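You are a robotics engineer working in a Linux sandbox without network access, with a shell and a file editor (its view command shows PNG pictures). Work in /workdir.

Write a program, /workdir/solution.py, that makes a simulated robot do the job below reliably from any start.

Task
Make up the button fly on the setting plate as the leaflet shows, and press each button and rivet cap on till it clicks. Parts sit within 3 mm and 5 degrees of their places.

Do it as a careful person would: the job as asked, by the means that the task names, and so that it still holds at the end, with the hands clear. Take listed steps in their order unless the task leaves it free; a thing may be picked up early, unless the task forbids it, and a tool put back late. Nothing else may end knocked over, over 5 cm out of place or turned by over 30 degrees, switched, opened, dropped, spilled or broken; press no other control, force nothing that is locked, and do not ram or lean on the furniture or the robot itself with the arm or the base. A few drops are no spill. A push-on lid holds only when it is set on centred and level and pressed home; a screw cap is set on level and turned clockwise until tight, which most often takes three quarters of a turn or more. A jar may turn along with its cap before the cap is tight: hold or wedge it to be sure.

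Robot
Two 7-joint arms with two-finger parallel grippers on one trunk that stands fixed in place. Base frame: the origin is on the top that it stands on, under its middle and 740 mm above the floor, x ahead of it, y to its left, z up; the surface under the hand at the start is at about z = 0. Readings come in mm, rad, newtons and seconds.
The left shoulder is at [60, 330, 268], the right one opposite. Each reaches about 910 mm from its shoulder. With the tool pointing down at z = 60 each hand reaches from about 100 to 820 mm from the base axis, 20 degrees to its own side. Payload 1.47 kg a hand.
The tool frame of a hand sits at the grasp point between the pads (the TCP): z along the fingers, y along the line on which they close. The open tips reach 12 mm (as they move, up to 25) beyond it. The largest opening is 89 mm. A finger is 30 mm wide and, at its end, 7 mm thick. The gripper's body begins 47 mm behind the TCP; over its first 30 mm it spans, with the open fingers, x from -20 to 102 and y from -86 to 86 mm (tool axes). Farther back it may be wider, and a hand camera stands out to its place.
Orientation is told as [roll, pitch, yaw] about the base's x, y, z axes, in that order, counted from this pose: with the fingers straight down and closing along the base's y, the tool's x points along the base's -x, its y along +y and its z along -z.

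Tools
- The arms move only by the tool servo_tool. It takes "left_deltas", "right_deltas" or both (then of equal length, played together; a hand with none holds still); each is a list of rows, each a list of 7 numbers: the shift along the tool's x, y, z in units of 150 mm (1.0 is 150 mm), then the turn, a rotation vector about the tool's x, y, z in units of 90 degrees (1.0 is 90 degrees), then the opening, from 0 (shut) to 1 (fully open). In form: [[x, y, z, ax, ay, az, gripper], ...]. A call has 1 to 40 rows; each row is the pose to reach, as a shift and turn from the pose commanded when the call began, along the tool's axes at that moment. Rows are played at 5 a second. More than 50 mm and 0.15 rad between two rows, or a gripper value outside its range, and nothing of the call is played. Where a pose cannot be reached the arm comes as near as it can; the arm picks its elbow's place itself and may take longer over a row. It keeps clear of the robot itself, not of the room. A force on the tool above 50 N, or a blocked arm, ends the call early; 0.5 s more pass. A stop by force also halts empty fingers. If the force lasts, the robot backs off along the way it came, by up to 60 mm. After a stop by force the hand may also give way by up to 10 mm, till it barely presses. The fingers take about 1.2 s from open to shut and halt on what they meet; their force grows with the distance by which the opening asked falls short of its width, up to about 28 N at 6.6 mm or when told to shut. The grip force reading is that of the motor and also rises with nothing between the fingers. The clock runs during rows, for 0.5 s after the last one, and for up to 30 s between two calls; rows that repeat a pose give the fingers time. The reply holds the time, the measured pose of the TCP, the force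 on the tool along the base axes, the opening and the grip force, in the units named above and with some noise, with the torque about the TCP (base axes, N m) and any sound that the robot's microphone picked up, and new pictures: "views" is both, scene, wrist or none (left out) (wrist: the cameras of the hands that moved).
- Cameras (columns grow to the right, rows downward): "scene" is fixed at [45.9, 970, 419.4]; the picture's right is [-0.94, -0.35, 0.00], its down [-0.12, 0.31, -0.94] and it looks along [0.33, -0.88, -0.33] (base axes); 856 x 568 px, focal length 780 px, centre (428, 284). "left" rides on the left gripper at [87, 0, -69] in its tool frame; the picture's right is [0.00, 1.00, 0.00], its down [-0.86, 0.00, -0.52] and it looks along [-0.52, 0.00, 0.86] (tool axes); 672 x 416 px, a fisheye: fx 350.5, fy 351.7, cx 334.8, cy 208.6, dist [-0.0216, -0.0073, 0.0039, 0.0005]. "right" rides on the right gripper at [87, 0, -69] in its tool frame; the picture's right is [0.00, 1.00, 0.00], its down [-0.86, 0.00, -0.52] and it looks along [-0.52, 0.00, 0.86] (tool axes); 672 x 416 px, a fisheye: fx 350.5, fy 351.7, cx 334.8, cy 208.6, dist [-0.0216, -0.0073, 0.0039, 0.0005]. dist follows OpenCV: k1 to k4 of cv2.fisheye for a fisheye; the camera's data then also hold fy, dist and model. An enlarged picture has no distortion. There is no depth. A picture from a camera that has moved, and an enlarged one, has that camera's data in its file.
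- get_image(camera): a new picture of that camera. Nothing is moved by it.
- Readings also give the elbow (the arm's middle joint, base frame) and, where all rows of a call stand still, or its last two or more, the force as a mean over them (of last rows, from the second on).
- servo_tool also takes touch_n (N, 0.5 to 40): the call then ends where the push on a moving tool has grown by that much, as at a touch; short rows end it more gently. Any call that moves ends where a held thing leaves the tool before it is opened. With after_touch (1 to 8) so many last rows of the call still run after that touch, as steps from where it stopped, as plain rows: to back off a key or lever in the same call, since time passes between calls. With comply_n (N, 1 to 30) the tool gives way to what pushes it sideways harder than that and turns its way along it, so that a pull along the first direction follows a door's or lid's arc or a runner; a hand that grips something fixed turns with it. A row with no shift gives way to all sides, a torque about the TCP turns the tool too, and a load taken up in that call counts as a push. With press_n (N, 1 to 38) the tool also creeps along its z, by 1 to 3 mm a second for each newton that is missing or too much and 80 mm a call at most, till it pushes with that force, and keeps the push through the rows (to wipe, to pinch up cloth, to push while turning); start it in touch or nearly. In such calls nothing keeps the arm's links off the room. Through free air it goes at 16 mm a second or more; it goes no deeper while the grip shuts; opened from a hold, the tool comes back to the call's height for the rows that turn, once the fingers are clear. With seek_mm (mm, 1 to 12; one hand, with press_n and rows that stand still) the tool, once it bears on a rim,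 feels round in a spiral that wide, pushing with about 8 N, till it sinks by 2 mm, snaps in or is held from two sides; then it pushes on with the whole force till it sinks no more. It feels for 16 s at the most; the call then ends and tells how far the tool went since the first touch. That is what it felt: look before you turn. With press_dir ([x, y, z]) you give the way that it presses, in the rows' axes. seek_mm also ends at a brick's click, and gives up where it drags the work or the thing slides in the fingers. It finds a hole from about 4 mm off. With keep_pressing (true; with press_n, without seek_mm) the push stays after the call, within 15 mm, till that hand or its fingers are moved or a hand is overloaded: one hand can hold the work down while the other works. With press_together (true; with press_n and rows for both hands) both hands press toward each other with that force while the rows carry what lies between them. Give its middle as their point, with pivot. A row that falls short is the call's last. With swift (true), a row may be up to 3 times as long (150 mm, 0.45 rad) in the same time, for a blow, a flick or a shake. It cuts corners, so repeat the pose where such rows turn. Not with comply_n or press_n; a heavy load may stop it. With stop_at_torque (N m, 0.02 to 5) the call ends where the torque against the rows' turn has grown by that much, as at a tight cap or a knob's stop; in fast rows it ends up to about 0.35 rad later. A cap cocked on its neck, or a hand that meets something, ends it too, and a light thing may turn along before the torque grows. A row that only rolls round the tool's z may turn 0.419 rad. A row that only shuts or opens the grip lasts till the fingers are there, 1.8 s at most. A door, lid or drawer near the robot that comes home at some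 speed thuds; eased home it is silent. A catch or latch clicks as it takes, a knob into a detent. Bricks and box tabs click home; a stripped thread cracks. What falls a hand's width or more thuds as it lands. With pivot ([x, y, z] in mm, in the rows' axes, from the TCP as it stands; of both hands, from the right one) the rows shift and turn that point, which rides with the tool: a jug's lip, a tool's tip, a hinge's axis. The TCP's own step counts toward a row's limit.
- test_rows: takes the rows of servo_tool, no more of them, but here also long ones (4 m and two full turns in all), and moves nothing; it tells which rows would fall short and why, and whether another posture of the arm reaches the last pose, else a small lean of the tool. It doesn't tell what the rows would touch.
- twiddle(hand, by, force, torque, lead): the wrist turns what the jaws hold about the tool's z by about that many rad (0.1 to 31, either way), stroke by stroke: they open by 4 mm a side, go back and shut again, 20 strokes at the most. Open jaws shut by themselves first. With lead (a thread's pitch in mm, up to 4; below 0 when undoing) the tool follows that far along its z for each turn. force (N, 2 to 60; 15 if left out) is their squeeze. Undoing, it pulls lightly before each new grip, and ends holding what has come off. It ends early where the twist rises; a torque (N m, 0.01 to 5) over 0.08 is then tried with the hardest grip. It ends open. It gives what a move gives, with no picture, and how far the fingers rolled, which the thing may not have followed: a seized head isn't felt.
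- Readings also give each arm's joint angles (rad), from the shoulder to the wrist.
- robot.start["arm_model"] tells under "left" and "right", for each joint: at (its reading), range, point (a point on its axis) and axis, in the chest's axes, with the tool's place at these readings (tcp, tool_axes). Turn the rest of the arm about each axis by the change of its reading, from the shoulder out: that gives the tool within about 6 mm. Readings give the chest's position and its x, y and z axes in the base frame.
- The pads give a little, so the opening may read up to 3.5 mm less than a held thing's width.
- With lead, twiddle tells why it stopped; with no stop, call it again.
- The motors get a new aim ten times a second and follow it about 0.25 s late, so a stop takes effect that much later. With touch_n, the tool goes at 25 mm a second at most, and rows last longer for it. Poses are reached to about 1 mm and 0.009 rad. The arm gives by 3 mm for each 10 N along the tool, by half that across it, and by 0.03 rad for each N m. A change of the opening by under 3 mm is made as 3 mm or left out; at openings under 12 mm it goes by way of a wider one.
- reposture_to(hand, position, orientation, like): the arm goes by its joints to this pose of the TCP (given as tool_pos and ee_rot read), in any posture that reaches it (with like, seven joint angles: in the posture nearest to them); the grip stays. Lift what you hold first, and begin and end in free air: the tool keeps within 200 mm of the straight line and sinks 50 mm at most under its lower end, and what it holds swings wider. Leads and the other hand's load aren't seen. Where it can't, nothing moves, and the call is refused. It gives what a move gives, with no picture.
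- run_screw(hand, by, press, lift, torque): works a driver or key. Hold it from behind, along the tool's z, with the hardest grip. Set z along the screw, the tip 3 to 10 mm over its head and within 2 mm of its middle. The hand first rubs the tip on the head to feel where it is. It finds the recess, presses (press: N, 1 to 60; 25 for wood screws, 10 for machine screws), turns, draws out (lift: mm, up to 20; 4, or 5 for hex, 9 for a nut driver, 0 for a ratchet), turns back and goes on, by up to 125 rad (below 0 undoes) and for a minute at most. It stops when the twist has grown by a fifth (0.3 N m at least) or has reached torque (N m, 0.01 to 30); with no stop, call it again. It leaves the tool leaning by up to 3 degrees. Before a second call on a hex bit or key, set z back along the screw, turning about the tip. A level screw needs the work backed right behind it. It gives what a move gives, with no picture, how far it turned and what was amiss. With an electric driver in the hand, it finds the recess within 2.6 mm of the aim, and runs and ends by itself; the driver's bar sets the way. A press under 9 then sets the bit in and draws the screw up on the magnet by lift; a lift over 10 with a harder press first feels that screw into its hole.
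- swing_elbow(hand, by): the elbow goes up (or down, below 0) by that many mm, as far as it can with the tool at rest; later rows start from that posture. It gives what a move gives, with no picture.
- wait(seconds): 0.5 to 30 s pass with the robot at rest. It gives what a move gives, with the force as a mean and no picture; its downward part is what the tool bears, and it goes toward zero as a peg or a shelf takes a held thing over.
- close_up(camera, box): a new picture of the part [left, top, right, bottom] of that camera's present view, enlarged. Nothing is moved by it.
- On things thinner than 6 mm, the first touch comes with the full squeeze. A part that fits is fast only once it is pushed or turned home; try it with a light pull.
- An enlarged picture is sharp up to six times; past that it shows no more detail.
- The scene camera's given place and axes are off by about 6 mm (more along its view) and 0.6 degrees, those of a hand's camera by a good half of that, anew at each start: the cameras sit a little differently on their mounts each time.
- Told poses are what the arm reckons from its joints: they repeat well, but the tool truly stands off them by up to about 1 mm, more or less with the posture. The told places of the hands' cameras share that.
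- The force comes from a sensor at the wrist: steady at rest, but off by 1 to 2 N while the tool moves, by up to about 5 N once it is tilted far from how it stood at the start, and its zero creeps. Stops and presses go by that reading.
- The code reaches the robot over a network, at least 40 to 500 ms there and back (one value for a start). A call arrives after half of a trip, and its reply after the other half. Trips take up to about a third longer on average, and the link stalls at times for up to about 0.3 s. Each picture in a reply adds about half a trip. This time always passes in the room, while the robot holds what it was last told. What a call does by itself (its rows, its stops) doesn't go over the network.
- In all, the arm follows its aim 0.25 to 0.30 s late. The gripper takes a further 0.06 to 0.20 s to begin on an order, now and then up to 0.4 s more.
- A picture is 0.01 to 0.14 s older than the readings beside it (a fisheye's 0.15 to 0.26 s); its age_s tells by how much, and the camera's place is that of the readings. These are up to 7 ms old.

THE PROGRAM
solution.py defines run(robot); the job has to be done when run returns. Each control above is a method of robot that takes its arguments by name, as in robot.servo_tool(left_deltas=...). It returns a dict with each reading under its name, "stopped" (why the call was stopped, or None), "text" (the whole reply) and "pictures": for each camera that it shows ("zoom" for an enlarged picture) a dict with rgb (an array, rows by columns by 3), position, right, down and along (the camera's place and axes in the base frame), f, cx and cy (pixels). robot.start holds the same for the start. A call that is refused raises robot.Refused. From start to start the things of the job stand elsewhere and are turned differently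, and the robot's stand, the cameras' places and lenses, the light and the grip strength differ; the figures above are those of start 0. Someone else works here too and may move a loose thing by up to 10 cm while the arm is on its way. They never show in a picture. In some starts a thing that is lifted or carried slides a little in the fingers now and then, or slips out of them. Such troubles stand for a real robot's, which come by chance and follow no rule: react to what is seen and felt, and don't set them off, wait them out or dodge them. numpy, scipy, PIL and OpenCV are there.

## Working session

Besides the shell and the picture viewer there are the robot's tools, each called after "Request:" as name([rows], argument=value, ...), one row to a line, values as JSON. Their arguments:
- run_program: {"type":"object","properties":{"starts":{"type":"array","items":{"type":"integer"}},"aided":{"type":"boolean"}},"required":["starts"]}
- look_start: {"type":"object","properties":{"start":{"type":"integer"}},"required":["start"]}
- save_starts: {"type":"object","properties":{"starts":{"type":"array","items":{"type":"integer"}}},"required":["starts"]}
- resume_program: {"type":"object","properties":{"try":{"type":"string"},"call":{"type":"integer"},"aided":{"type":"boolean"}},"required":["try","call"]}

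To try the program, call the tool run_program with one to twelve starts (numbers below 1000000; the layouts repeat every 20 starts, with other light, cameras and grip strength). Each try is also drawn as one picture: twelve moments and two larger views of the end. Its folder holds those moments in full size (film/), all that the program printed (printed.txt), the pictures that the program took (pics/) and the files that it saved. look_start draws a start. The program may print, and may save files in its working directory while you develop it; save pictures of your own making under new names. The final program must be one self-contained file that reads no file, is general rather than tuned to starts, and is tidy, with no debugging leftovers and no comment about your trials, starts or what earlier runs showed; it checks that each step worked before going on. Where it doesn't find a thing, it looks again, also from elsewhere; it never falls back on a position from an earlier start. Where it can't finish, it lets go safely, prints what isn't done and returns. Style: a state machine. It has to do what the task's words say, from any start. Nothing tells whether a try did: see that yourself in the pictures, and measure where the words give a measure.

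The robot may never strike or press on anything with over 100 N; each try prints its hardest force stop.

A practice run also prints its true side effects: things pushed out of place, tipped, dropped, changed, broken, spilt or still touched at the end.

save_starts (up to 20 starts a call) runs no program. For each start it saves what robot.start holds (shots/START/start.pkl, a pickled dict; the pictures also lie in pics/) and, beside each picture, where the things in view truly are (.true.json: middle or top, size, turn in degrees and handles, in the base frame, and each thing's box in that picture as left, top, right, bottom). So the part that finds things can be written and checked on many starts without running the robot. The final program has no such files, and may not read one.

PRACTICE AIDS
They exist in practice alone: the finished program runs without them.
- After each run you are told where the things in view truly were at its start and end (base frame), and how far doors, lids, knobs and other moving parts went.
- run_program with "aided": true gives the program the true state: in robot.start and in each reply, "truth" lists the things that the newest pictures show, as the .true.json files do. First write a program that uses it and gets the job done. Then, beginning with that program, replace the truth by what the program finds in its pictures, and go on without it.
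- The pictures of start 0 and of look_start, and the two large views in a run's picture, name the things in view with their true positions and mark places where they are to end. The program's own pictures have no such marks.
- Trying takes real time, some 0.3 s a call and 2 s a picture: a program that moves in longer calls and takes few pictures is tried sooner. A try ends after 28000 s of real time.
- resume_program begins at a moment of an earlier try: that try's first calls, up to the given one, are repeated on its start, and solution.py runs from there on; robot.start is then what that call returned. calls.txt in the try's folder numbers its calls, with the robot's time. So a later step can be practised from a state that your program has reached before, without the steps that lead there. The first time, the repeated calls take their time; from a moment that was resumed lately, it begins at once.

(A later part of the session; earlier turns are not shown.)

View /workdir/dev/m1.png

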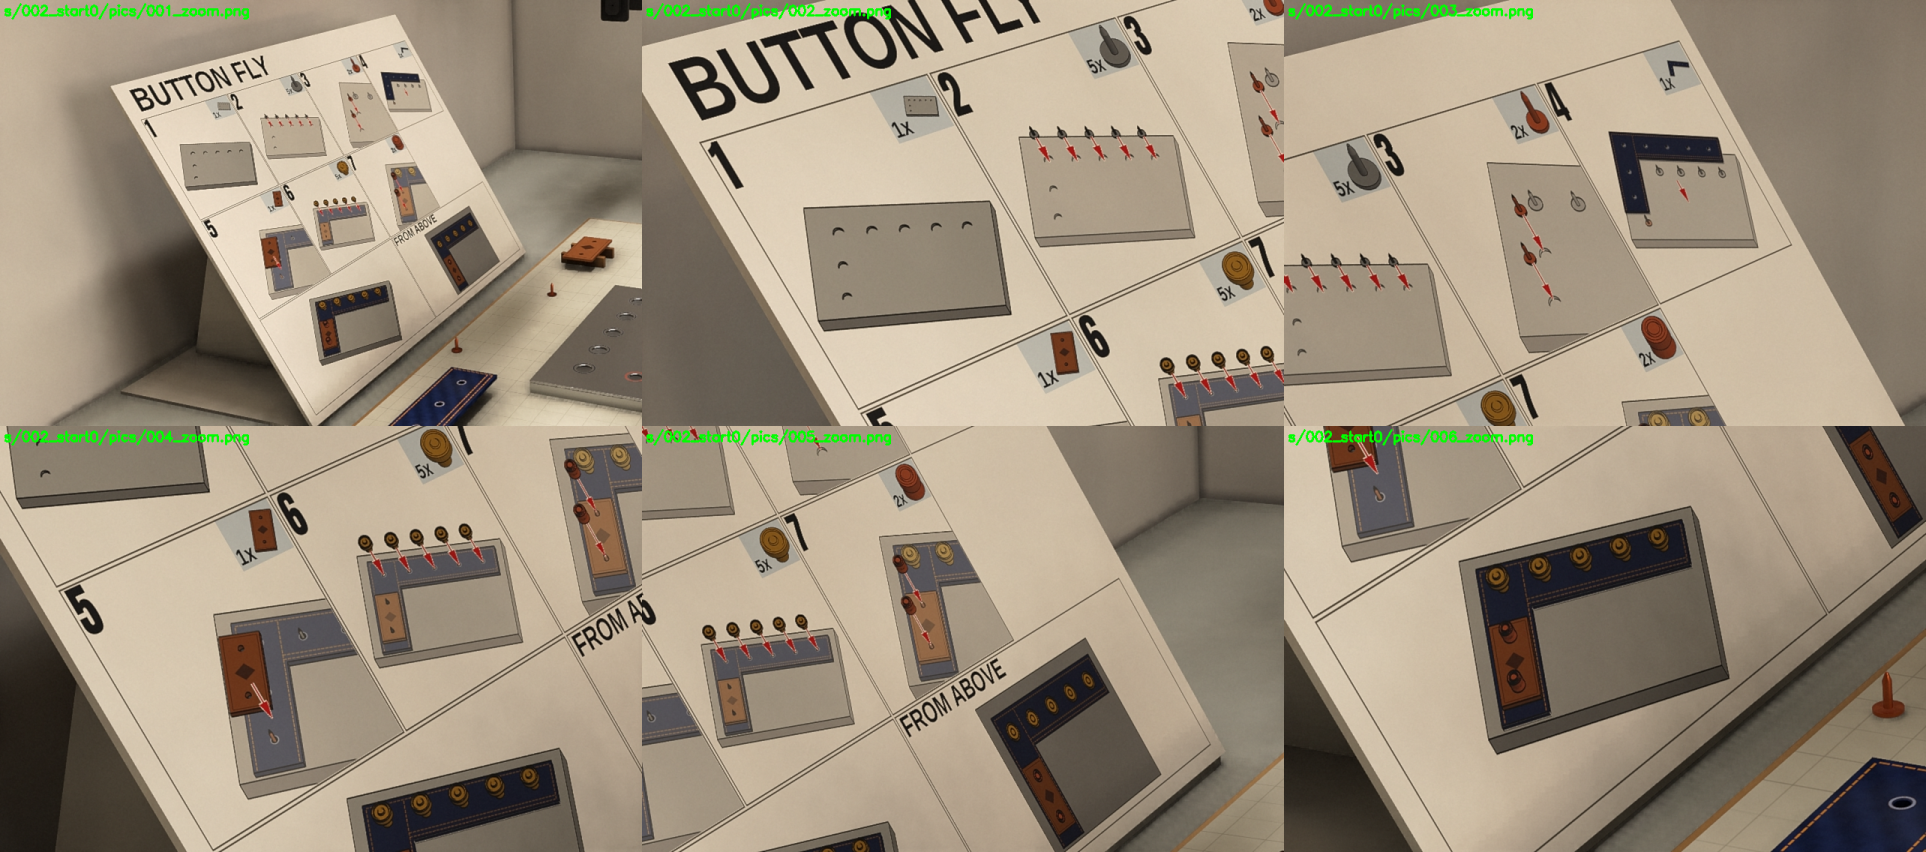

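View /workdir/dev/m2.png

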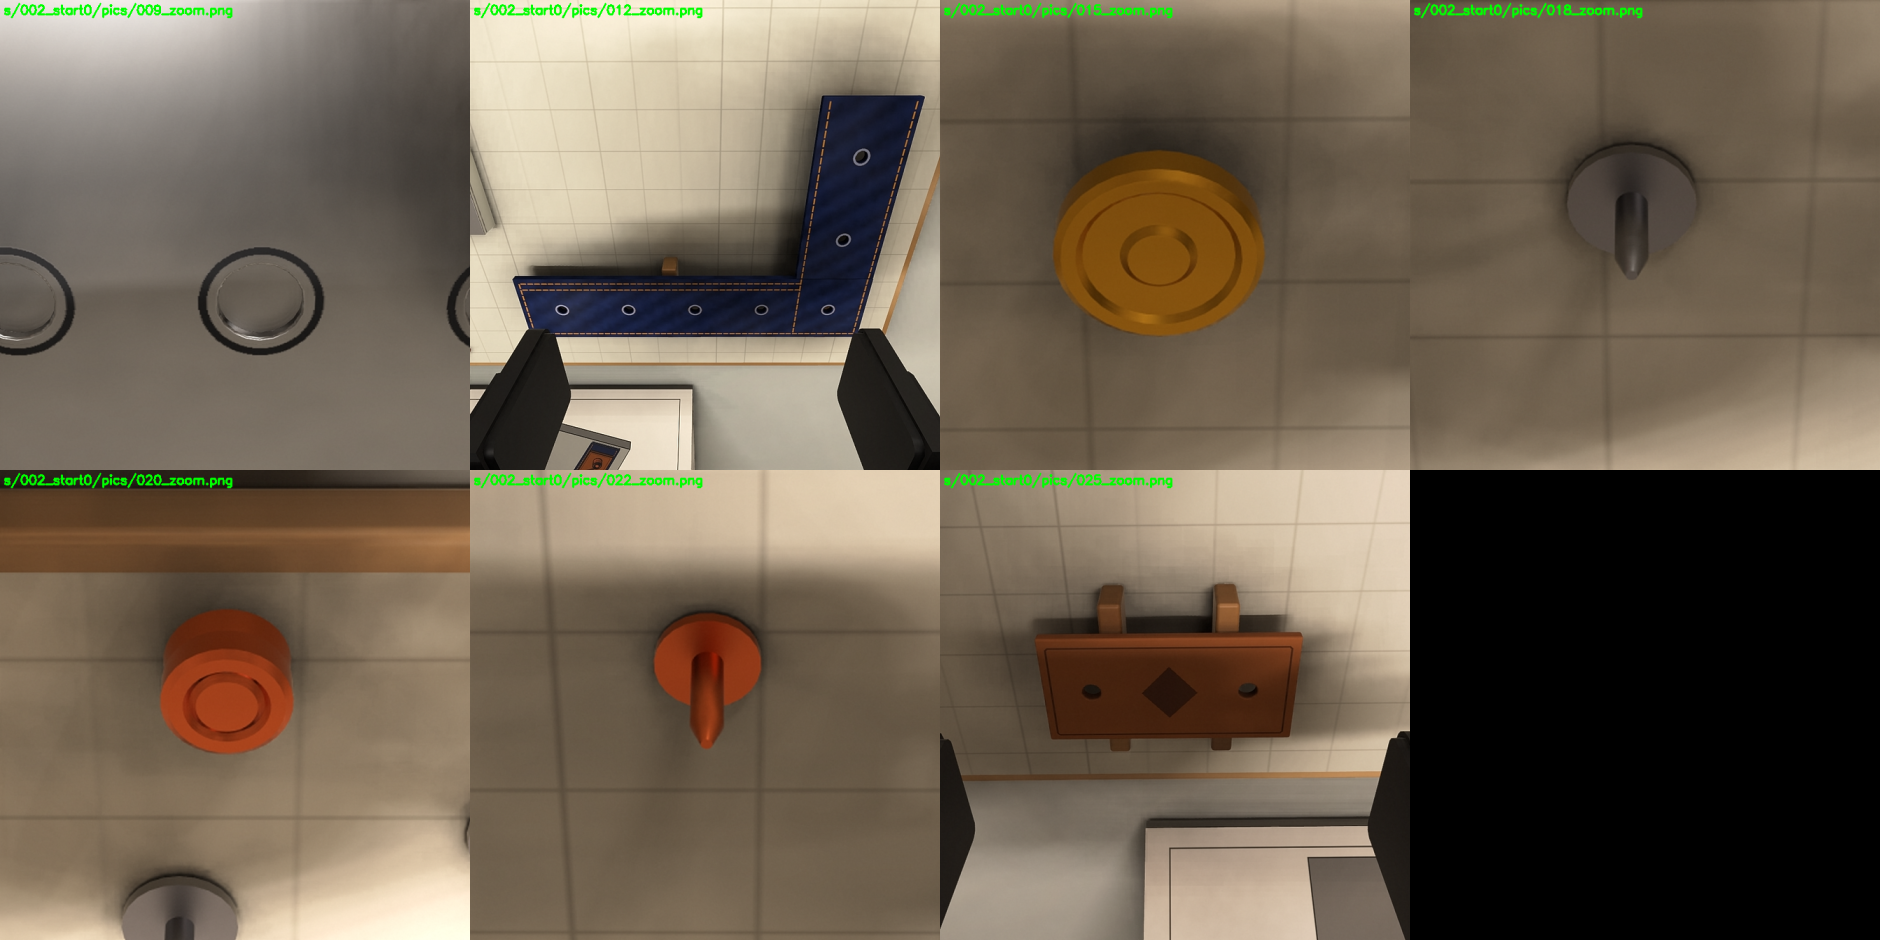

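View /workdir/dev/m3.png

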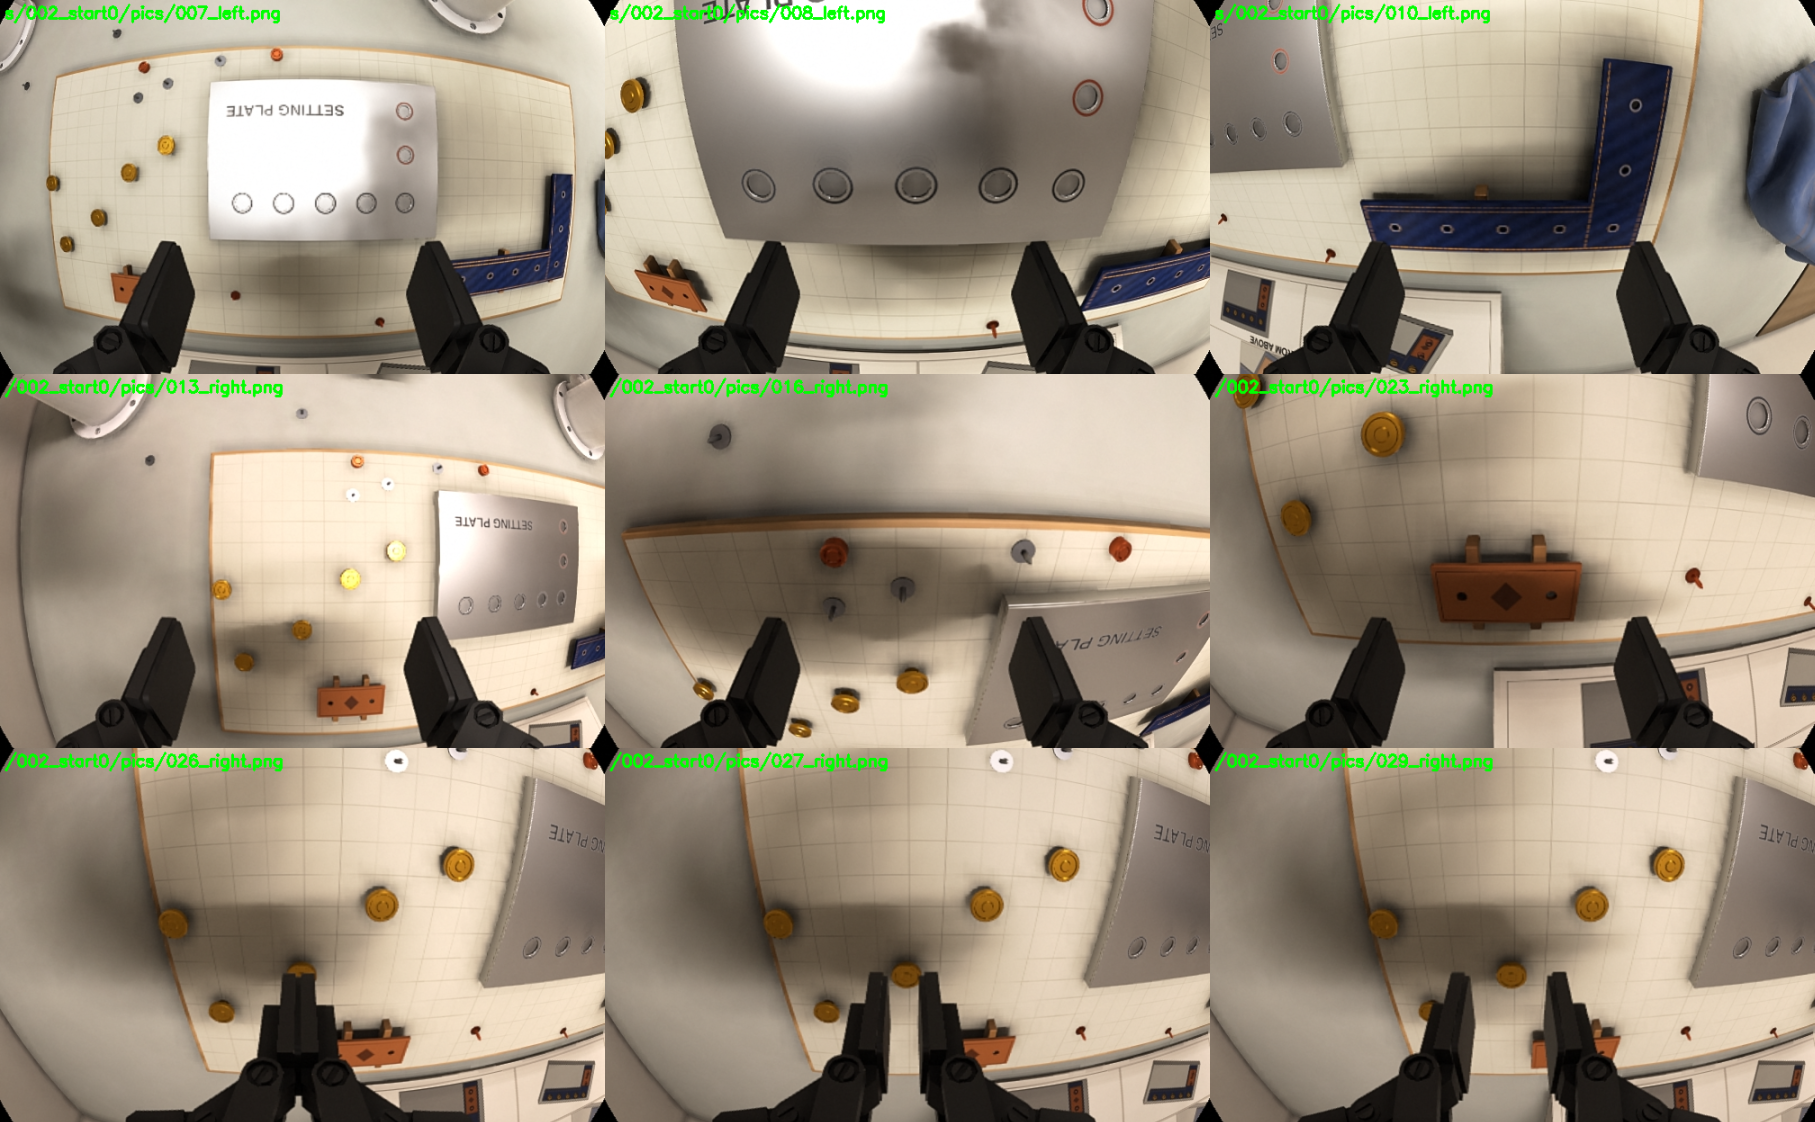

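```bash
cd /workdir; python3 - <<'E'
import pickle,numpy as np
from scipy.spatial.transform import Rotation as Rot
R0=np.diag([-1.,1,-1])
for s in range(0,20,3):
    d=pickle.load(open(f'shots/{s}/start.pkl','rb'))
    for h in ('left','right'):
        R=Rot.from_euler('xyz',d[h+'_ee_rot']).as_matrix()@R0; c=d['pictures'][h]
        print(s,h,np.round(R.T@(c['position']-d[h+'_tool_pos']),2),np.round(R.T@c['along'],4),np.round(R.T@c['right'],4),c['f'],c['fy'],c['cx'],c['cy'],c['dist'],c['rgb'].shape)
E
cat > dev/base.py <<'E'
import numpy as np, cv2, pickle
from scipy.spatial.transform import Rotation as Rot
np.set_printoptions(suppress=True, precision=3, linewidth=200)
R0 = np.diag([-1., 1., -1.])
def down(yaw=0., pitch=0., roll=0.):
    return Rot.from_euler('xyz', [roll,pitch,yaw]).as_matrix() @ R0
class Arm:
    def __init__(s, robot, side, st):
        s.r, s.side, s.st = robot, side, st
        s.g = min(1., st['last'][side+'_width']/89.)
        s.cp, s.cR = s.p, s.R
    @property
    def p(s): return np.array(s.st['last'][s.side+'_tool_pos'], float)
    @property
    def R(s): return Rot.from_euler('xyz', s.st['last'][s.side+'_ee_rot']).as_matrix() @ R0
    def go(s, p=None, R=None, w=None, step=40., hold=0, **kw):
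        p0, Ra = s.cp, s.cR
        p = p0 if p is None else np.array(p, float); R = Ra if R is None else R
        if w is not None: s.g = w/89.
        d = Ra.T@(p-p0); rv = Rot.from_matrix(Ra.T@R).as_rotvec()
        n = int(max(1, np.ceil(np.linalg.norm(d)/step), np.ceil(np.linalg.norm(rv)/0.14)))
        rows = [list(d*k/n/150)+list(rv*k/n/(np.pi/2))+[s.g] for k in range(1, n+1)]
        rows += [rows[-1]]*hold
        rep = s.r.servo_tool(**{s.side+'_deltas': [[float(x) for x in r] for r in rows]}, **kw)
        s.st['last'] = rep
        s.cp, s.cR = p, R
        print(s.side, 'go', np.round(p,1), 'err', s.p-p, Rot.from_matrix(s.R@R.T).as_rotvec(), 'F',rep[s.side+'_contact_force'], 'w',rep[s.side+'_width'],rep[s.side+'_gripper_force'], rep['stopped'], rep['clock'], [(k,v) for k,v in rep.items() if not k.startswith(('left','right','chest','text','pictures','truth','clock','stopped'))])
        if rep['stopped']: s.cp, s.cR = s.p, s.R; print('   at', s.p)
        return rep
    def zoom(s, P, half):
        c = s.R.T@(np.array(P,float)-s.p)-np.array([87.8,1.2,-68.6])
        v = np.array([c[1], -0.8567*c[0]-0.5158*c[2], -0.5158*c[0]+0.8567*c[2]])
        r = np.hypot(v[0],v[1]); th=np.arctan2(r,v[2]); th*=1-0.0216*th**2
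        u = np.array([334.8,208.6])+351*th*v[:2]/r; h=max(35,351*half/np.linalg.norm(v))
        return s.r.close_up(camera=s.side, box=[int(max(0,u[0]-h)),int(max(0,u[1]-h)),int(min(672,u[0]+h)),int(min(416,u[1]+h))])
    def view(s,P,R,d,**kw):
        cam=np.array([87.8,1.2,-68.6])+d*np.array([-0.5158,0,0.8567])
        return s.go(np.array(P,float)-R@cam,R,**kw)
E
cat dev/base.py > solution.py; cat >> solution.py <<'E'
def run(robot):
    st={'last':robot.start}
    L=Arm(robot,'left',st); A=Arm(robot,'right',st)
    L.go([330,400,250],down())
    A.go([260,-100,60],down())
    A.go(hold=3); A.go(hold=3)
    print('small steps')
    for d in ([.3,0,0],[.3,0,0],[.3,0,0],[-.3,0,0],[-.3,0,0],[0,.5,0],[0,.5,0],[0,-.5,0],[0,0,-1],[0,0,-1],[0,0,-3],[0,0,-5],[0,0,10],[2,0,0],[-2,0,0],[20,0,0],[-20,0,0],[20,0,0],[-20,0,0]):
        A.go(A.cp+d)
    print('touch')
    for w in (89,60,45,34,25,19,12,3,0):
        A.go([260,-100,42],down(),w=w,hold=4)
        r=A.go([260,-100,17],step=0.8,touch_n=2)
        if w==89: print(r['text'])
        A.go(hold=2)
        A.go([260,-100,42],down())
    for P in ([260,120,55],[260,-240,42]):
        A.go([A.cp[0],A.cp[1],80]); A.go([P[0],P[1],80]); A.go(P)
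        A.go(np.array(P)-[0,0,25],step=0.8,touch_n=2); A.go(hold=2); A.go(P)
    A.go([260,-200,100],w=89,hold=4)
    for P in ([435,-183,6],[324,-98,14],[326,-147,15],[361,-171,13]):
        for R,d in ((down(0,0),170),(down(1.2,-0.35),190),(down(0.4,-0.45),260)):
            A.view(P,R,d); A.zoom(P,14)
    for P in ([326,25,16],):
        for R,d in ((down(0,0),170),(down(1.2,-0.35),200),(down(1.4,-0.45),260)):
            A.view(P,R,d); A.zoom(P,14)
    A.go([250,-60,150],down(0,0.3))
    P=[138,-56,5]
    for R,d in ((down(0,0.5),190),(down(0,1.0),200),(down(0.8,0.8),200)):
        A.view(P,R,d,views='wrist'); A.zoom(P,14)
    P=[310,150,20]
    for R,d in ((down(0,0.5),220),(down(0,0),220),(down(0.8,0),220),(down(1.5,0.1),220),(down(-0.7,0.1),220),(down(0,0.9),220),(down(0.4,0.4,0.4),200),(down(0.4,0.3),320)):
        A.view(P,R,d,views='wrist',hold=2); A.zoom(P,95)
    P=[345,150,20]
    for R,d in ((down(0,0.5),160),(down(0,0),160),(down(1.2,0),160)):
        A.view(P,R,d,hold=2); A.zoom(P,14)
E
```

```text
0 left [ 88.1    1.22 -68.1 ] [-5.159e-01  4.000e-04  8.566e-01] [ 6.e-04  1.e+00 -1.e-04] 350.5 351.7 334.8 208.6 [-0.0216 -0.0073  0.0039  0.0005] (416, 672, 3)
0 right [ 87.5   1.2 -69.2] [-5.156e-01 -5.000e-04  8.568e-01] [-8.e-04  1.e+00  0.e+00] 350.5 351.7 334.8 208.6 [-0.0216 -0.0073  0.0039  0.0005] (416, 672, 3)
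3 left [ 85.3  -0.9 -68.5] [-5.174e-01 -2.000e-04  8.557e-01] [1.e-04 1.e+00 3.e-04] 350.5 351.7 334.8 208.6 [-0.0216 -0.0073  0.0039  0.0005] (416, 672, 3)
3 right [ 85.8   -0.64 -69.3 ] [-5.163e-01  3.000e-04  8.564e-01] [-0.0015  1.     -0.0013] 350.5 351.7 334.8 208.6 [-0.0216 -0.0073  0.0039  0.0005] (416, 672, 3)
6 left [ 87.6   -0.42 -68.6 ] [-0.517  -0.0011  0.856 ] [-1.1e-03  1.0e+00  6.0e-04] 350.5 351.7 334.8 208.6 [-0.0216 -0.0073  0.0039  0.0005] (416, 672, 3)
6 right [ 87.6   -0.32 -69.3 ] [-5.168e-01 -7.000e-04  8.561e-01] [-1.2e-03  1.0e+00  2.0e-04] 350.5 351.7 334.8 208.6 [-0.0216 -0.0073  0.0039  0.0005] (416, 672, 3)
9 left [ 85.17   0.94 -68.37] [-5.175e-01 -2.000e-04  8.557e-01] [-1.e-04  1.e+00  2.e-04] 350.5 351.7 334.8 208.6 [-0.0216 -0.0073  0.0039  0.0005] (416, 672, 3)
9 right [ 85.4   1.1 -69.1] [-5.179e-01  3.000e-04  8.554e-01] [-7.e-04  1.e+00 -8.e-04] 350.5 351.7 334.8 208.6 [-0.0216 -0.0073  0.0039  0.0005] (416, 672, 3)
12 left [ 85.6  -2.  -68.4] [-5.164e-01  7.000e-04  8.564e-01] [-1.e-04  1.e+00 -9.e-04] 350.5 351.7 334.8 208.6 [-0.0216 -0.0073  0.0039  0.0005] (416, 672, 3)
12 right [ 85.96  -1.27 -69.07] [-5.172e-01  3.000e-04  8.559e-01] [-6.e-04  1.e+00 -8.e-04] 350.5 351.7 334.8 208.6 [-0.0216 -0.0073  0.0039  0.0005] (416, 672, 3)
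15 left [ 88.2    1.28 -68.5 ] [-5.176e-01 -3.000e-04  8.556e-01] [-5.e-04  1.e+00  2.e-04] 350.5 351.7 334.8 208.6 [-0.0216 -0.0073  0.0039  0.0005] (416, 672, 3)
15 right [ 87.5   1.1 -69.1] [-5.182e-01  5.000e-04  8.552e-01] [ 2.e-04  1.e+00 -5.e-04] 350.5 351.7 334.8 208.6 [-0.0216 -0.0073  0.0039  0.0005] (416, 672, 3)
18 left [ 87.8    1.02 -68.6 ] [-5.167e-01  4.000e-04  8.562e-01] [1.5e-03 1.0e+00 5.0e-04] 350.5 351.7 334.8 208.6 [-0.0216 -0.0073  0.0039  0.0005] (416, 672, 3)
18 right [ 87.54   0.46 -69.23] [-5.172e-01  1.000e-04  8.559e-01] [9.e-04 1.e+00 4.e-04] 350.5 351.7 334.8 208.6 [-0.0216 -0.0073  0.0039  0.0005] (416, 672, 3)
```

Request:
run_program(starts=[2])

```text
start 2: the program crashed; ended at 109 s after 63 calls; force stops 1, the hardest at 50 N; side effects: bf board is still touched; picture: runs/003_start2/film.png
truly, at the start (base frame, mm): button tack middle [195.0, -5.0, 15.0], turned -90.0 degrees; button tack middle [207.0, -40.0, 15.0], turned -90.0 degrees; button tack middle [326.0, -147.0, 15.0], turned 30.0 degrees; button tack middle [193.0, -190.0, 6.0], turned -36.0 degrees; button tack middle [225.0, -190.0, 6.0], turned -66.0 degrees; rivet post middle [391.0, 64.0, 16.0], turned 15.0 degrees; rivet post middle [326.0, 25.0, 16.0], turned -40.0 degrees; denim fly piece middle [349.0, 373.0, 25.0], turned -90.0 degrees; leather patch middle [410.0, -40.0, 23.0], turned 0.0 degrees; jeans button middle [260.0, 0.0, 14.0], turned -90.0 degrees; jeans button middle [171.0, 88.0, 14.0], turned -62.0 degrees; jeans button middle [324.0, -98.0, 14.0], turned 17.0 degrees; jeans button middle [451.0, -130.0, 14.0], turned 52.0 degrees; jeans button middle [138.0, -56.0, 5.0], turned 79.0 degrees; rivet cap middle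 [435.0, -183.0, 6.0], turned 180.0 degrees; rivet cap middle [361.0, -171.0, 13.0], turned 127.0 degrees
truly, at the end (base frame, mm): button tack middle [195.0, -5.0, 15.0], turned -90.0 degrees; button tack middle [207.0, -40.0, 15.0], turned -90.0 degrees; button tack middle [326.0, -147.0, 15.0], turned 30.0 degrees; button tack middle [193.0, -190.0, 6.0], turned -36.0 degrees; button tack middle [225.0, -190.0, 6.0], turned -66.0 degrees; rivet post middle [391.0, 64.0, 16.0], turned 15.0 degrees; rivet post middle [326.0, 25.0, 16.0], turned -40.0 degrees; denim fly piece middle [349.0, 373.0, 25.0], turned -90.0 degrees; leather patch middle [410.0, -40.0, 23.0], turned 0.0 degrees; jeans button middle [260.0, 0.0, 14.0], turned -90.0 degrees; jeans button middle [171.0, 88.0, 14.0], turned -62.0 degrees; jeans button middle [324.0, -98.0, 14.0], turned 17.0 degrees; jeans button middle [451.0, -130.0, 14.0], turned 52.0 degrees; jeans button middle [138.0, -56.0, 5.0], turned 79.0 degrees; rivet cap middle [435.0, -183.0, 6.0], turned 180.0 degrees; rivet cap middle [361.0, -171.0, 13.0], turned 127.0 degrees
 -5.3 -7.9] [0. 0. 0.] F [0.1, -0.2, 0.0] w 3.1 0.1 None 93.8 []
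right go [ 260. -100.   17.] err [ 4.7 -5.5 16.8] [0. 0. 0.] F [0.4, -0.2, 0.1] w 0.0 6.1 stopped in row 3 (right hand): the force on the tool changed by as much as was asked; the commanded pose now lies on the row's line, as far along as the tool got 95.4 []
   at [ 264.7 -105.5   33.8]
right go [ 264.7 -105.5   33.8] err [0.  0.  0.1] [0. 0. 0.] F [0.1, -0.3, 0.5] w 3.9 0.1 None 97.0 []
right go [ 260. -100.   42.] err [ 4.7 -5.5 -8.1] [0. 0. 0.] F [0.1, -0.3, 0.4] w 3.9 0.0 None 98.3 []
right go [ 260. -100.   42.] err [ 4.7 -5.5 -8.1] [0. 0. 0.] F [0.2, -0.2, 0.0] w 0.0 22.9 None 100.5 []
right go [ 260. -100.   17.] err [ 4.7 -5.5 16.5] [0. 0. 0.] F [0.3, -0.2, 0.3] w 0.0 23.1 stopped in row 3 (right hand): the force on the tool changed by as much as was asked; the commanded pose now lies on the row's line, as far along as the tool got 102.0 []
   at [ 264.7 -105.5   33.5]
right go [ 264.7 -105.5   33.5] err [0. 0. 0.] [0. 0. 0.] F [0.2, -0.2, 0.1] w 0.0 22.5 None 103.6 []
right go [ 260. -100.   42.] err [ 4.7 -5.5 -8.5] [0. 0. 0.] F [0.3, 0.0, 0.1] w 0.0 22.7 None 104.8 []
right go [ 260. -100.   80.] err [  4.6  -5.4 -44.6] [0. 0. 0.] F [0.1, 0.0, -0.1] w 0.0 22.5 None 106.0 []
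right go [260. 120.  80.] err [   4.7 -225.3  -44.6] [0. 0. 0.] F [0.0, -0.1, 0.0] w 0.0 22.6 None 107.2 []
right go [260. 120.  55.] err [   5.2 -225.2  -21.4] [0. 0. 0.] F [0.2, -0.1, 0.1] w 0.0 22.6 stopped in row 1 (right hand): the force on the tool passed its limit at 50 N (the readings are from after the stop); the commanded pose is now the measured one 108.5 [('stops so far', '1, the hardest at 50 N')]
   at [ 265.2 -105.2   33.6]
Traceback (most recent call last):
  File "solution.py", line 57, in run
    A.go(np.array(P)-[0,0,25],step=0.8,touch_n=2); A.go(hold=2); A.go(P)
    ~~~~^^^^^^^^^^^^^^^^^^^^^^^^^^^^^^^^^^^^^^^^^
  File "solution.py", line 24, in go
    rep = s.r.servo_tool(**{s.side+'_deltas': [[float(x) for x in r] for r in rows]}, **kw)
Refused: the rows must be a list of 1 to 40 entries
```

```bash
cd /workdir; head -60 runs/003_start2/printed.txt | cut -c1-230
```

```text
left go [330. 400. 250.] err [ 1.5 -0.7 -0.4] [0.    0.    0.002] F [0.1, -0.1, 0.0] w 88.9 0.2 None 3.2 []
right go [ 260. -100.   60.] err [ 7.  -8.7  7.7] [-0.003 -0.004 -0.   ] F [0.1, 0.1, 0.1] w 88.9 0.0 None 6.0 []
right go [ 260. -100.   60.] err [ 6.4 -7.7  8.1] [0. 0. 0.] F [0.0, 0.0, 0.2] w 88.9 0.0 None 7.9 []
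right go [ 260. -100.   60.] err [ 6.4 -7.7  8.1] [0. 0. 0.] F [0.0, 0.0, 0.3] w 88.9 0.0 None 9.7 []
small steps
right go [ 260.3 -100.    60. ] err [ 6.1 -7.7  8.1] [0. 0. 0.] F [-0.1, 0.2, 0.2] w 88.9 0.1 None 10.9 []
right go [ 260.6 -100.    60. ] err [ 5.8 -7.7  8.1] [0. 0. 0.] F [0.0, 0.2, 0.3] w 88.9 0.1 None 12.1 []
right go [ 260.9 -100.    60. ] err [ 6.6 -7.7  7.8] [0. 0. 0.] F [0.1, -0.2, 0.3] w 88.9 0.0 None 13.3 []
right go [ 260.6 -100.    60. ] err [ 6.9 -7.7  7.9] [0. 0. 0.] F [0.2, -0.3, 0.3] w 88.9 0.0 None 14.6 []
right go [ 260.3 -100.    60. ] err [ 6.4 -7.9  7.8] [0. 0. 0.] F [0.2, 0.0, 0.1] w 88.9 0.0 None 15.8 []
right go [260.3 -99.5  60. ] err [ 6.4 -8.4  7.8] [0. 0. 0.] F [0.1, -0.2, 0.2] w 88.9 0.1 None 17.1 []
right go [260.3 -99.   60. ] err [ 6.4 -8.9  7.8] [0. 0. 0.] F [0.2, -0.1, 0.3] w 88.9 0.1 None 18.4 []
right go [260.3 -99.5  60. ] err [ 6.4 -8.4  7.8] [0. 0. 0.] F [0.2, -0.2, 0.2] w 88.9 0.0 None 19.6 []
right go [260.3 -99.5  59. ] err [ 6.4 -8.5  7.7] [0. 0. 0.] F [0.2, 0.1, 0.3] w 88.9 0.1 None 20.8 []
right go [260.3 -99.5  58. ] err [ 6.4 -8.4  8.3] [0. 0. 0.] F [0.3, 0.4, 0.6] w 88.9 0.1 None 22.0 []
right go [260.3 -99.5  55. ] err [ 6.3 -8.4  8.3] [0. 0. 0.] F [0.5, 0.2, 0.1] w 88.9 0.1 None 23.3 []
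right go [260.3 -99.5  50. ] err [ 6.5 -8.4  8.2] [0. 0. 0.] F [0.3, 0.0, 0.3] w 88.9 0.1 None 24.6 []
right go [260.3 -99.5  60. ] err [ 6.5 -8.5  8.3] [ 0.    -0.002  0.   ] F [0.1, 0.0, 0.3] w 88.9 0.0 None 25.8 []
right go [262.3 -99.5  60. ] err [ 6.4 -8.5  8.1] [0. 0. 0.] F [0.3, 0.0, -0.1] w 88.9 0.2 None 27.1 []
right go [260.3 -99.5  60. ] err [ 6.8 -8.3  8.1] [ 0.    -0.002  0.   ] F [0.3, 0.1, 0.1] w 88.9 0.0 None 28.3 []
right go [280.3 -99.5  60. ] err [ 6.8 -8.4  7.9] [0.    0.001 0.   ] F [0.6, 0.1, 0.0] w 88.9 0.1 None 29.5 []
right go [260.3 -99.5  60. ] err [ 6.7 -8.4  8.2] [ 0.    -0.002  0.   ] F [0.0, 0.2, 0.1] w 88.9 0.0 None 30.8 []
right go [280.3 -99.5  60. ] err [ 7.  -9.   8.2] [0.    0.001 0.   ] F [0.1, 0.3, -0.1] w 88.9 0.0 None 32.0 []
right go [260.3 -99.5  60. ] err [ 7.4 -8.9  8.5] [ 0.    -0.003  0.   ] F [0.2, 0.2, 0.2] w 88.9 0.1 None 33.2 []
touch
right go [ 260. -100.   42.] err [ 6.7 -9.3  8.4] [0. 0. 0.] F [0.0, -0.1, 0.1] w 88.9 0.1 None 35.2 []
right go [ 260. -100.   17.] err [ 6.5 -8.7  8.3] [0. 0. 0.] F [0.0, 0.1, 0.3] w 88.9 0.1 None 42.6 []
clock: 42.6
left_tool_pos: [331.5, 399.4, 249.6]
left_ee_rot: [0.0, 0.0, 0.002]
left_contact_force: [0.1, -0.1, 0.1]
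left_moment: [0.01, 0.03, -0.01]
left_width: 88.9
left_gripper_force: 0.0
left_joint angles: [0.534, -0.862, -0.597, 2.545, -0.449, 1.382, -2.934]
left_elbow: [-92.0, 453.7, 492.0]
right_tool_pos: [266.5, -108.7, 25.3]
right_ee_rot: [0.0, 0.0, 0.0]
right_contact_force: [0.0, 0.1, 0.3]
right_moment: [-0.01, 0.0, 0.01]
right_width: 88.9
right_gripper_force: 0.1
right_joint angles: [-0.564, -1.101, 1.578, 2.721, 1.372, 1.143, 3.044]
right_elbow: [-133.0, -146.1, 399.9]
right joints allow a turn about the tool's z of: [0.0, -6.283]
chest position: [0.0, 0.1, 268.1]
chest axes: [[1.0, 0.0, 0.0], [0.0, 1.0, 0.0], [0.0, 0.0, 1.0]]
right go [ 260. -100.   17.] err [ 6.5 -8.6  8.3] [0. 0. 0.] F [0.2, 0.3, 0.3] w 88.9 0.0 None 44.2 []
right go [ 260. -100.   42.] err [ 6.4 -8.8  8.6] [ 0.    -0.002  0.   ] F [0.2, 0.0, 0.1] w 88.9 0.1 None 45.4 []
right go [ 260. -100.   42.] err [ 6.4 -8.7  8.6] [0. 0. 0.] F [0.2, -0.1, 0.1] w 60.1 0.1 None 48.1 []
right go [ 260. -100.   17.] err [ 6.4 -8.6 13. ] [0. 0. 0.] F [0.5, -0.1, 0.5] w 60.1 0.1 stopped in row 28 (right hand): the force on the tool changed by as much as was asked; the commanded pose now lies on the row's line, as fa
   at [ 266.4 -108.6   30. ]
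right go [ 266.4 -108.6   30. ] err [ 0.  -0.1  0. ] [0. 0. 0.] F [0.2, -0.1, 0.3] w 60.1 0.2 None 56.2 []
right go [ 260. -100.   42.] err [ 3.8 -5.5 -7.7] [ 0.    -0.002  0.002] F [0.2, 0.1, -0.1] w 60.1 0.1 None 57.4 []
right go [ 260. -100.   42.] err [ 3.8 -5.5 -7.8] [0. 0. 0.] F [0.2, 0.1, -0.2] w 44.7 0.0 None 59.9 []
right go [ 260. -100.   17.] err [ 4.2 -5.3 15.4] [0. 0. 0.] F [0.2, -0.1, 0.2] w 44.7 0.1 stopped in row 5 (right hand): the force on the tool changed by as much as was asked; the commanded pose now lies on the row's line, as far
   at [ 264.2 -105.3   32.4]
right go [ 264.2 -105.3   32.4] err [0. 0. 0.] [0. 0. 0.] F [0.3, -0.1, 0.0] w 44.7 0.1 None 63.5 []
right go [ 260. -100.   42.] err [ 4.2 -5.3 -9.6] [0. 0. 0.] F [0.3, -0.1, 0.0] w 44.7 0.0 None 64.7 []
right go [ 260. -100.   42.] err [ 4.4 -5.5 -8.4] [0. 0. 0.] F [0.1, -0.6, 3.2] w 34.1 0.4 None 67.1 []
```

```bash
cd /workdir; cat > dev/kin.py <<'E'
class Kin:
    def __init__(s, m, chest):
        s.q0=np.array(m['at']); s.lim=np.array(m['range']); s.pt=np.array(m['point'])+chest
        s.ax=np.array(m['axis']); s.ax/=np.linalg.norm(s.ax,axis=1)[:,None]
        s.tcp=np.array(m['tcp'])+chest; s.Rt=np.array(m['tool_axes']).T
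    def fk(s,q):
        R=np.eye(3); t=np.zeros(3); P=[];A=[]
        Rs=Rot.from_rotvec(s.ax*(np.array(q)-s.q0)[:,None]).as_matrix()
        for i in range(7):
            P.append(R@s.pt[i]+t); A.append(R@s.ax[i])
            t=t+R@(s.pt[i]-Rs[i]@s.pt[i]); R=R@Rs[i]
        return R@s.tcp+t, R@s.Rt, np.array(P), np.array(A)
    def ik(s,p,R,q):
        q=np.array(q,float)
        for it in range(100):
            x,Rq,P,A=s.fk(q)
            e=np.r_[(p-x)/300,Rot.from_matrix(R@Rq.T).as_rotvec(),-0.05*q[2]]
            J=np.vstack([np.cross(A,x-P).T/300,A.T,0.05*np.eye(7)[2]])
            d=np.linalg.solve(J.T@J+1e-4*np.eye(7),J.T@e); q+=d*min(1,0.4/np.abs(d).max())
            if np.abs(d).max()<1e-4: break
        q[6]=(q[6]+np.pi)%(2*np.pi)-np.pi
        return q
def post(a,p,R):
    k=Kin(a.r.start['arm_model'][a.side],np.array(a.r.start['chest position']))
    q=k.ik(np.array(p,float),R,a.st['last'][a.side+'_joint angles'])
    rpy=Rot.from_matrix(R@R0).as_euler('xyz')
    rep=a.r.reposture_to(hand=a.side,position=[float(x) for x in p],orientation=[float(x) for x in rpy],like=[float(x) for x in q])
    a.st['last']=rep; a.cp,a.cR=np.array(p,float),R
    print('post',p,q,'->',rep[a.side+'_joint angles'],a.p-p,rep['clock'],rep['stopped'],[l for l in rep['text'].split('\n') if not l.startswith(('left_','right_','chest','clock'))])
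E
python3 - <<'E'
exec(open('/workdir/dev/base.py').read()); exec(open('/workdir/dev/kin.py').read())
d=pickle.load(open('/workdir/shots/2/start.pkl','rb'))
for h in ('left','right'):
    k=Kin(d['arm_model'][h],np.array(d['chest position'])); print(h,k.q0)
    for x in k.fk(np.zeros(7)): print(np.round(x,1).tolist())
for s in range(20):
    d=pickle.load(open(f'/workdir/shots/{s}/start.pkl','rb')); print(s,d['left_joint angles'],d['right_joint angles'])
E
python3 - <<'E'
s=open('/workdir/dev/base.py').read()
s=s.replace("""        if rep['stopped']: s.cp, s.cR = s.p, s.R; print('   at', s.p)""","""        odd=[l for l in rep['text'].split('\\n') if not l.startswith(('left','right','chest','clock','stopped'))]
        if odd: print('   ',odd)
        if rep['stopped'] or np.linalg.norm(s.p-p)>3: s.cp, s.cR = s.p, s.R; print('   at', s.p, rep[s.side+'_joint angles'])""")
s=s.replace("rep['stopped'], rep['clock'], [(k,v) for k,v in rep.items() if not k.startswith(('left','right','chest','text','pictures','truth','clock','stopped'))])","(rep['stopped'] or '')[:70], rep['clock'])")
open('/workdir/dev/base.py','w').write(s)
E
cat dev/base.py dev/kin.py > solution.py; cat >> solution.py <<'E'
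def run(robot):
    st={'last':robot.start}
    L=Arm(robot,'left',st); A=Arm(robot,'right',st)
    L.go([330,300,300],down())
    post(A,[260,-100,150],down())
    A.go([260,-100,60],down())
    print('touch')
    for w in (89,60,45,34,25,19,12,3,0):
        A.go([260,-100,42],down(),w=w,hold=4)
        r=A.go([260,-100,17],step=0.8,touch_n=2)
        A.go([260,-100,42],down())
    for P in ([260,120,55],[290,-240,42]):
        A.go([A.cp[0],A.cp[1],80]); A.go([P[0],P[1],80]); A.go(P)
        A.go(np.array(P)-[0,0,25],step=0.8,touch_n=2); A.go(P)
    A.go([260,-200,100],w=89,hold=4)
    for P in ([435,-183,6],[324,-98,14],[326,-147,15],[361,-171,13]):
        for R,d in ((down(0,0),170),(down(-1.2,-0.2),210),(down(-0.1,-0.55),280)):
            A.view(P,R,d,hold=2); A.zoom(P,14)
    for P in ([326,25,16],):
        for R,d in ((down(0,0),170),(down(-1.2,-0.2),220),(down(-0.1,-0.55),280)):
            A.view(P,R,d,hold=2); A.zoom(P,14)
    A.go([250,-60,150],down(-1.5,0.))
    P=[138,-56,5]
    for R,d in ((down(-1.5,0.),210),(down(-2.5,0.),210),(down(-3.1,-0.5),280)):
        A.view(P,R,d,views='wrist',hold=2); A.zoom(P,14)
    A.go([250,-60,150],down(-1.5,0.))
    P=[310,150,20]
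    for R,d in ((down(0,0.5),220),(down(0,0),220),(down(0.8,0),220),(down(-0.7,0.1),220),(down(-1.5,0.1),220),(down(-3,0.3),220),(down(-1.5,0.5),320),(down(0,0.8),220),(down(0.4,0.4,0.4),200),(down(0.4,0.3),320)):
        A.view(P,R,d,views='wrist',hold=2); A.zoom(P,95)
    P=[345,150,20]
    for R,d in ((down(0,0.5),160),(down(0,0),160),(down(-1.2,0),160)):
        A.view(P,R,d,hold=2); A.zoom(P,14)
    print('precision')
    A.go([345,150,70],down())
    for step in (40,5,2):
      for d in ([0,0,10],[0,0,-10])*4+([10,0,0],[-10,0,0],[0,10,0],[0,-10,0])*2:
        A.go(A.cp+d,step=step)
    for d in ([.3,0,0],)*5+([0,.3,0],)*6+([0,0,-.3],)*5:
        A.go(A.cp+d)
E
```

```text
left [ 0.699 -0.15  -0.214  2.13  -0.034  1.157 -2.64 ]
[-41.1, 330.1, 1150.5]
[[-1.0, 0.0, -0.0], [-0.0, -1.0, 0.0], [-0.0, 0.0, 1.0]]
[[60.0, 330.1, 268.1], [60.0, 330.1, 268.1], [60.0, 330.0, 561.2], [112.4, 330.1, 561.1], [34.9, 330.1, 903.7], [34.9, 330.1, 903.7], [-41.1, 330.1, 1000.7]]
[[0.0, 0.0, -1.0], [-0.0, 1.0, 0.0], [0.0, -0.0, -1.0], [-0.0, 1.0, -0.0], [0.0, -0.0, -1.0], [-0.0, 1.0, -0.0], [0.0, -0.0, -1.0]]
right [-0.999 -0.566  0.86   2.211  0.43   1.344  2.816]
[-41.0, -329.8, 1150.4]
[[-1.0, 0.0, 0.0], [-0.0, -1.0, 0.0], [0.0, 0.0, 1.0]]
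[[60.0, -329.9, 268.1], [60.0, -329.9, 268.1], [60.0, -329.8, 561.2], [112.5, -329.8, 561.1], [35.0, -329.8, 903.5], [35.0, -329.8, 903.5], [-41.0, -329.8, 1000.6]]
[[0.0, 0.0, 1.0], [-0.0, 1.0, 0.0], [0.0, -0.0, 1.0], [-0.0, 1.0, -0.0], [0.0, 0.0, 1.0], [-0.0, 1.0, -0.0], [0.0, 0.0, 1.0]]
0 [1.012, -0.37, -0.339, 2.044, -0.122, 1.449, -2.435] [0.6, -0.33, -0.222, 2.257, -0.077, 1.21, -2.723]
1 [0.621, -0.178, 0.068, 1.885, 0.012, 1.431, -2.456] [0.766, -0.604, -0.227, 2.199, -0.129, 1.534, -2.56]
2 [0.7, -0.15, -0.215, 2.131, -0.035, 1.157, -2.641] [-0.998, -0.565, 0.86, 2.211, 0.431, 1.344, 2.815]
3 [0.559, -0.129, 0.155, 1.887, 0.021, 1.382, -2.431] [0.75, -0.55, -0.398, 2.218, -0.208, 1.442, -2.709]
4 [0.693, -0.237, -0.03, 2.087, -0.007, 1.292, -2.477] [-1.045, -0.581, 0.693, 2.059, 0.36, 1.552, 2.697]
5 [0.553, -0.126, 0.164, 1.941, 0.021, 1.325, -2.428] [-0.972, -0.595, 0.628, 2.337, 0.347, 1.321, 2.621]
6 [0.96, -0.347, -0.3, 2.122, -0.103, 1.354, -2.442] [0.7, -0.281, -0.372, 2.175, -0.106, 1.23, -2.765]
7 [1.316, -0.459, -0.794, 2.182, -0.333, 1.307, -2.475] [0.815, -0.223, -0.583, 2.175, -0.133, 1.157, -2.845]
8 [0.644, 0.192, 0.075, 1.454, -0.012, 1.499, -2.424] [-1.154, -0.353, 0.688, 2.194, 0.232, 1.236, 2.564]
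9 [0.459, 0.014, 0.134, 1.934, -0.002, 1.192, -2.552] [0.614, -0.574, -0.323, 2.281, -0.175, 1.414, -2.772]
10 [0.459, 0.038, 0.157, 1.871, -0.007, 1.234, -2.525] [-0.927, -0.506, 0.757, 2.189, 0.349, 1.349, 2.827]
11 [0.698, -0.188, -0.009, 2.056, -0.002, 1.272, -2.452] [0.749, -0.417, -0.56, 2.231, -0.227, 1.278, -2.847]
12 [0.958, -0.258, -0.501, 2.222, -0.134, 1.152, -2.615] [0.693, -0.398, -0.105, 2.096, -0.044, 1.44, -2.541]
13 [0.979, -0.553, -0.356, 2.152, -0.183, 1.515, -2.457] [0.806, -0.283, -0.367, 2.182, -0.106, 1.227, -2.653]
14 [0.56, -0.147, 0.143, 2.051, 0.023, 1.236, -2.447] [-1.021, -0.408, 0.829, 2.098, 0.305, 1.339, 2.834]
15 [0.761, -0.302, -0.119, 2.016, -0.035, 1.426, -2.489] [0.738, -0.546, -0.405, 2.309, -0.211, 1.344, -2.707]
16 [0.805, -0.202, -0.112, 1.979, -0.021, 1.365, -2.436] [0.688, -0.538, -0.346, 2.154, -0.173, 1.501, -2.742]
17 [0.867, -0.204, -0.379, 2.107, -0.087, 1.227, -2.621] [0.539, -0.449, -0.012, 2.105, -0.005, 1.484, -2.613]
18 [1.059, -0.365, -0.374, 2.011, -0.131, 1.473, -2.421] [0.956, -0.468, -0.518, 2.164, -0.23, 1.396, -2.616]
19 [0.696, -0.211, -0.232, 2.103, -0.052, 1.243, -2.658] [0.433, -0.489, 0.049, 2.147, 0.023, 1.484, -2.669]
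```

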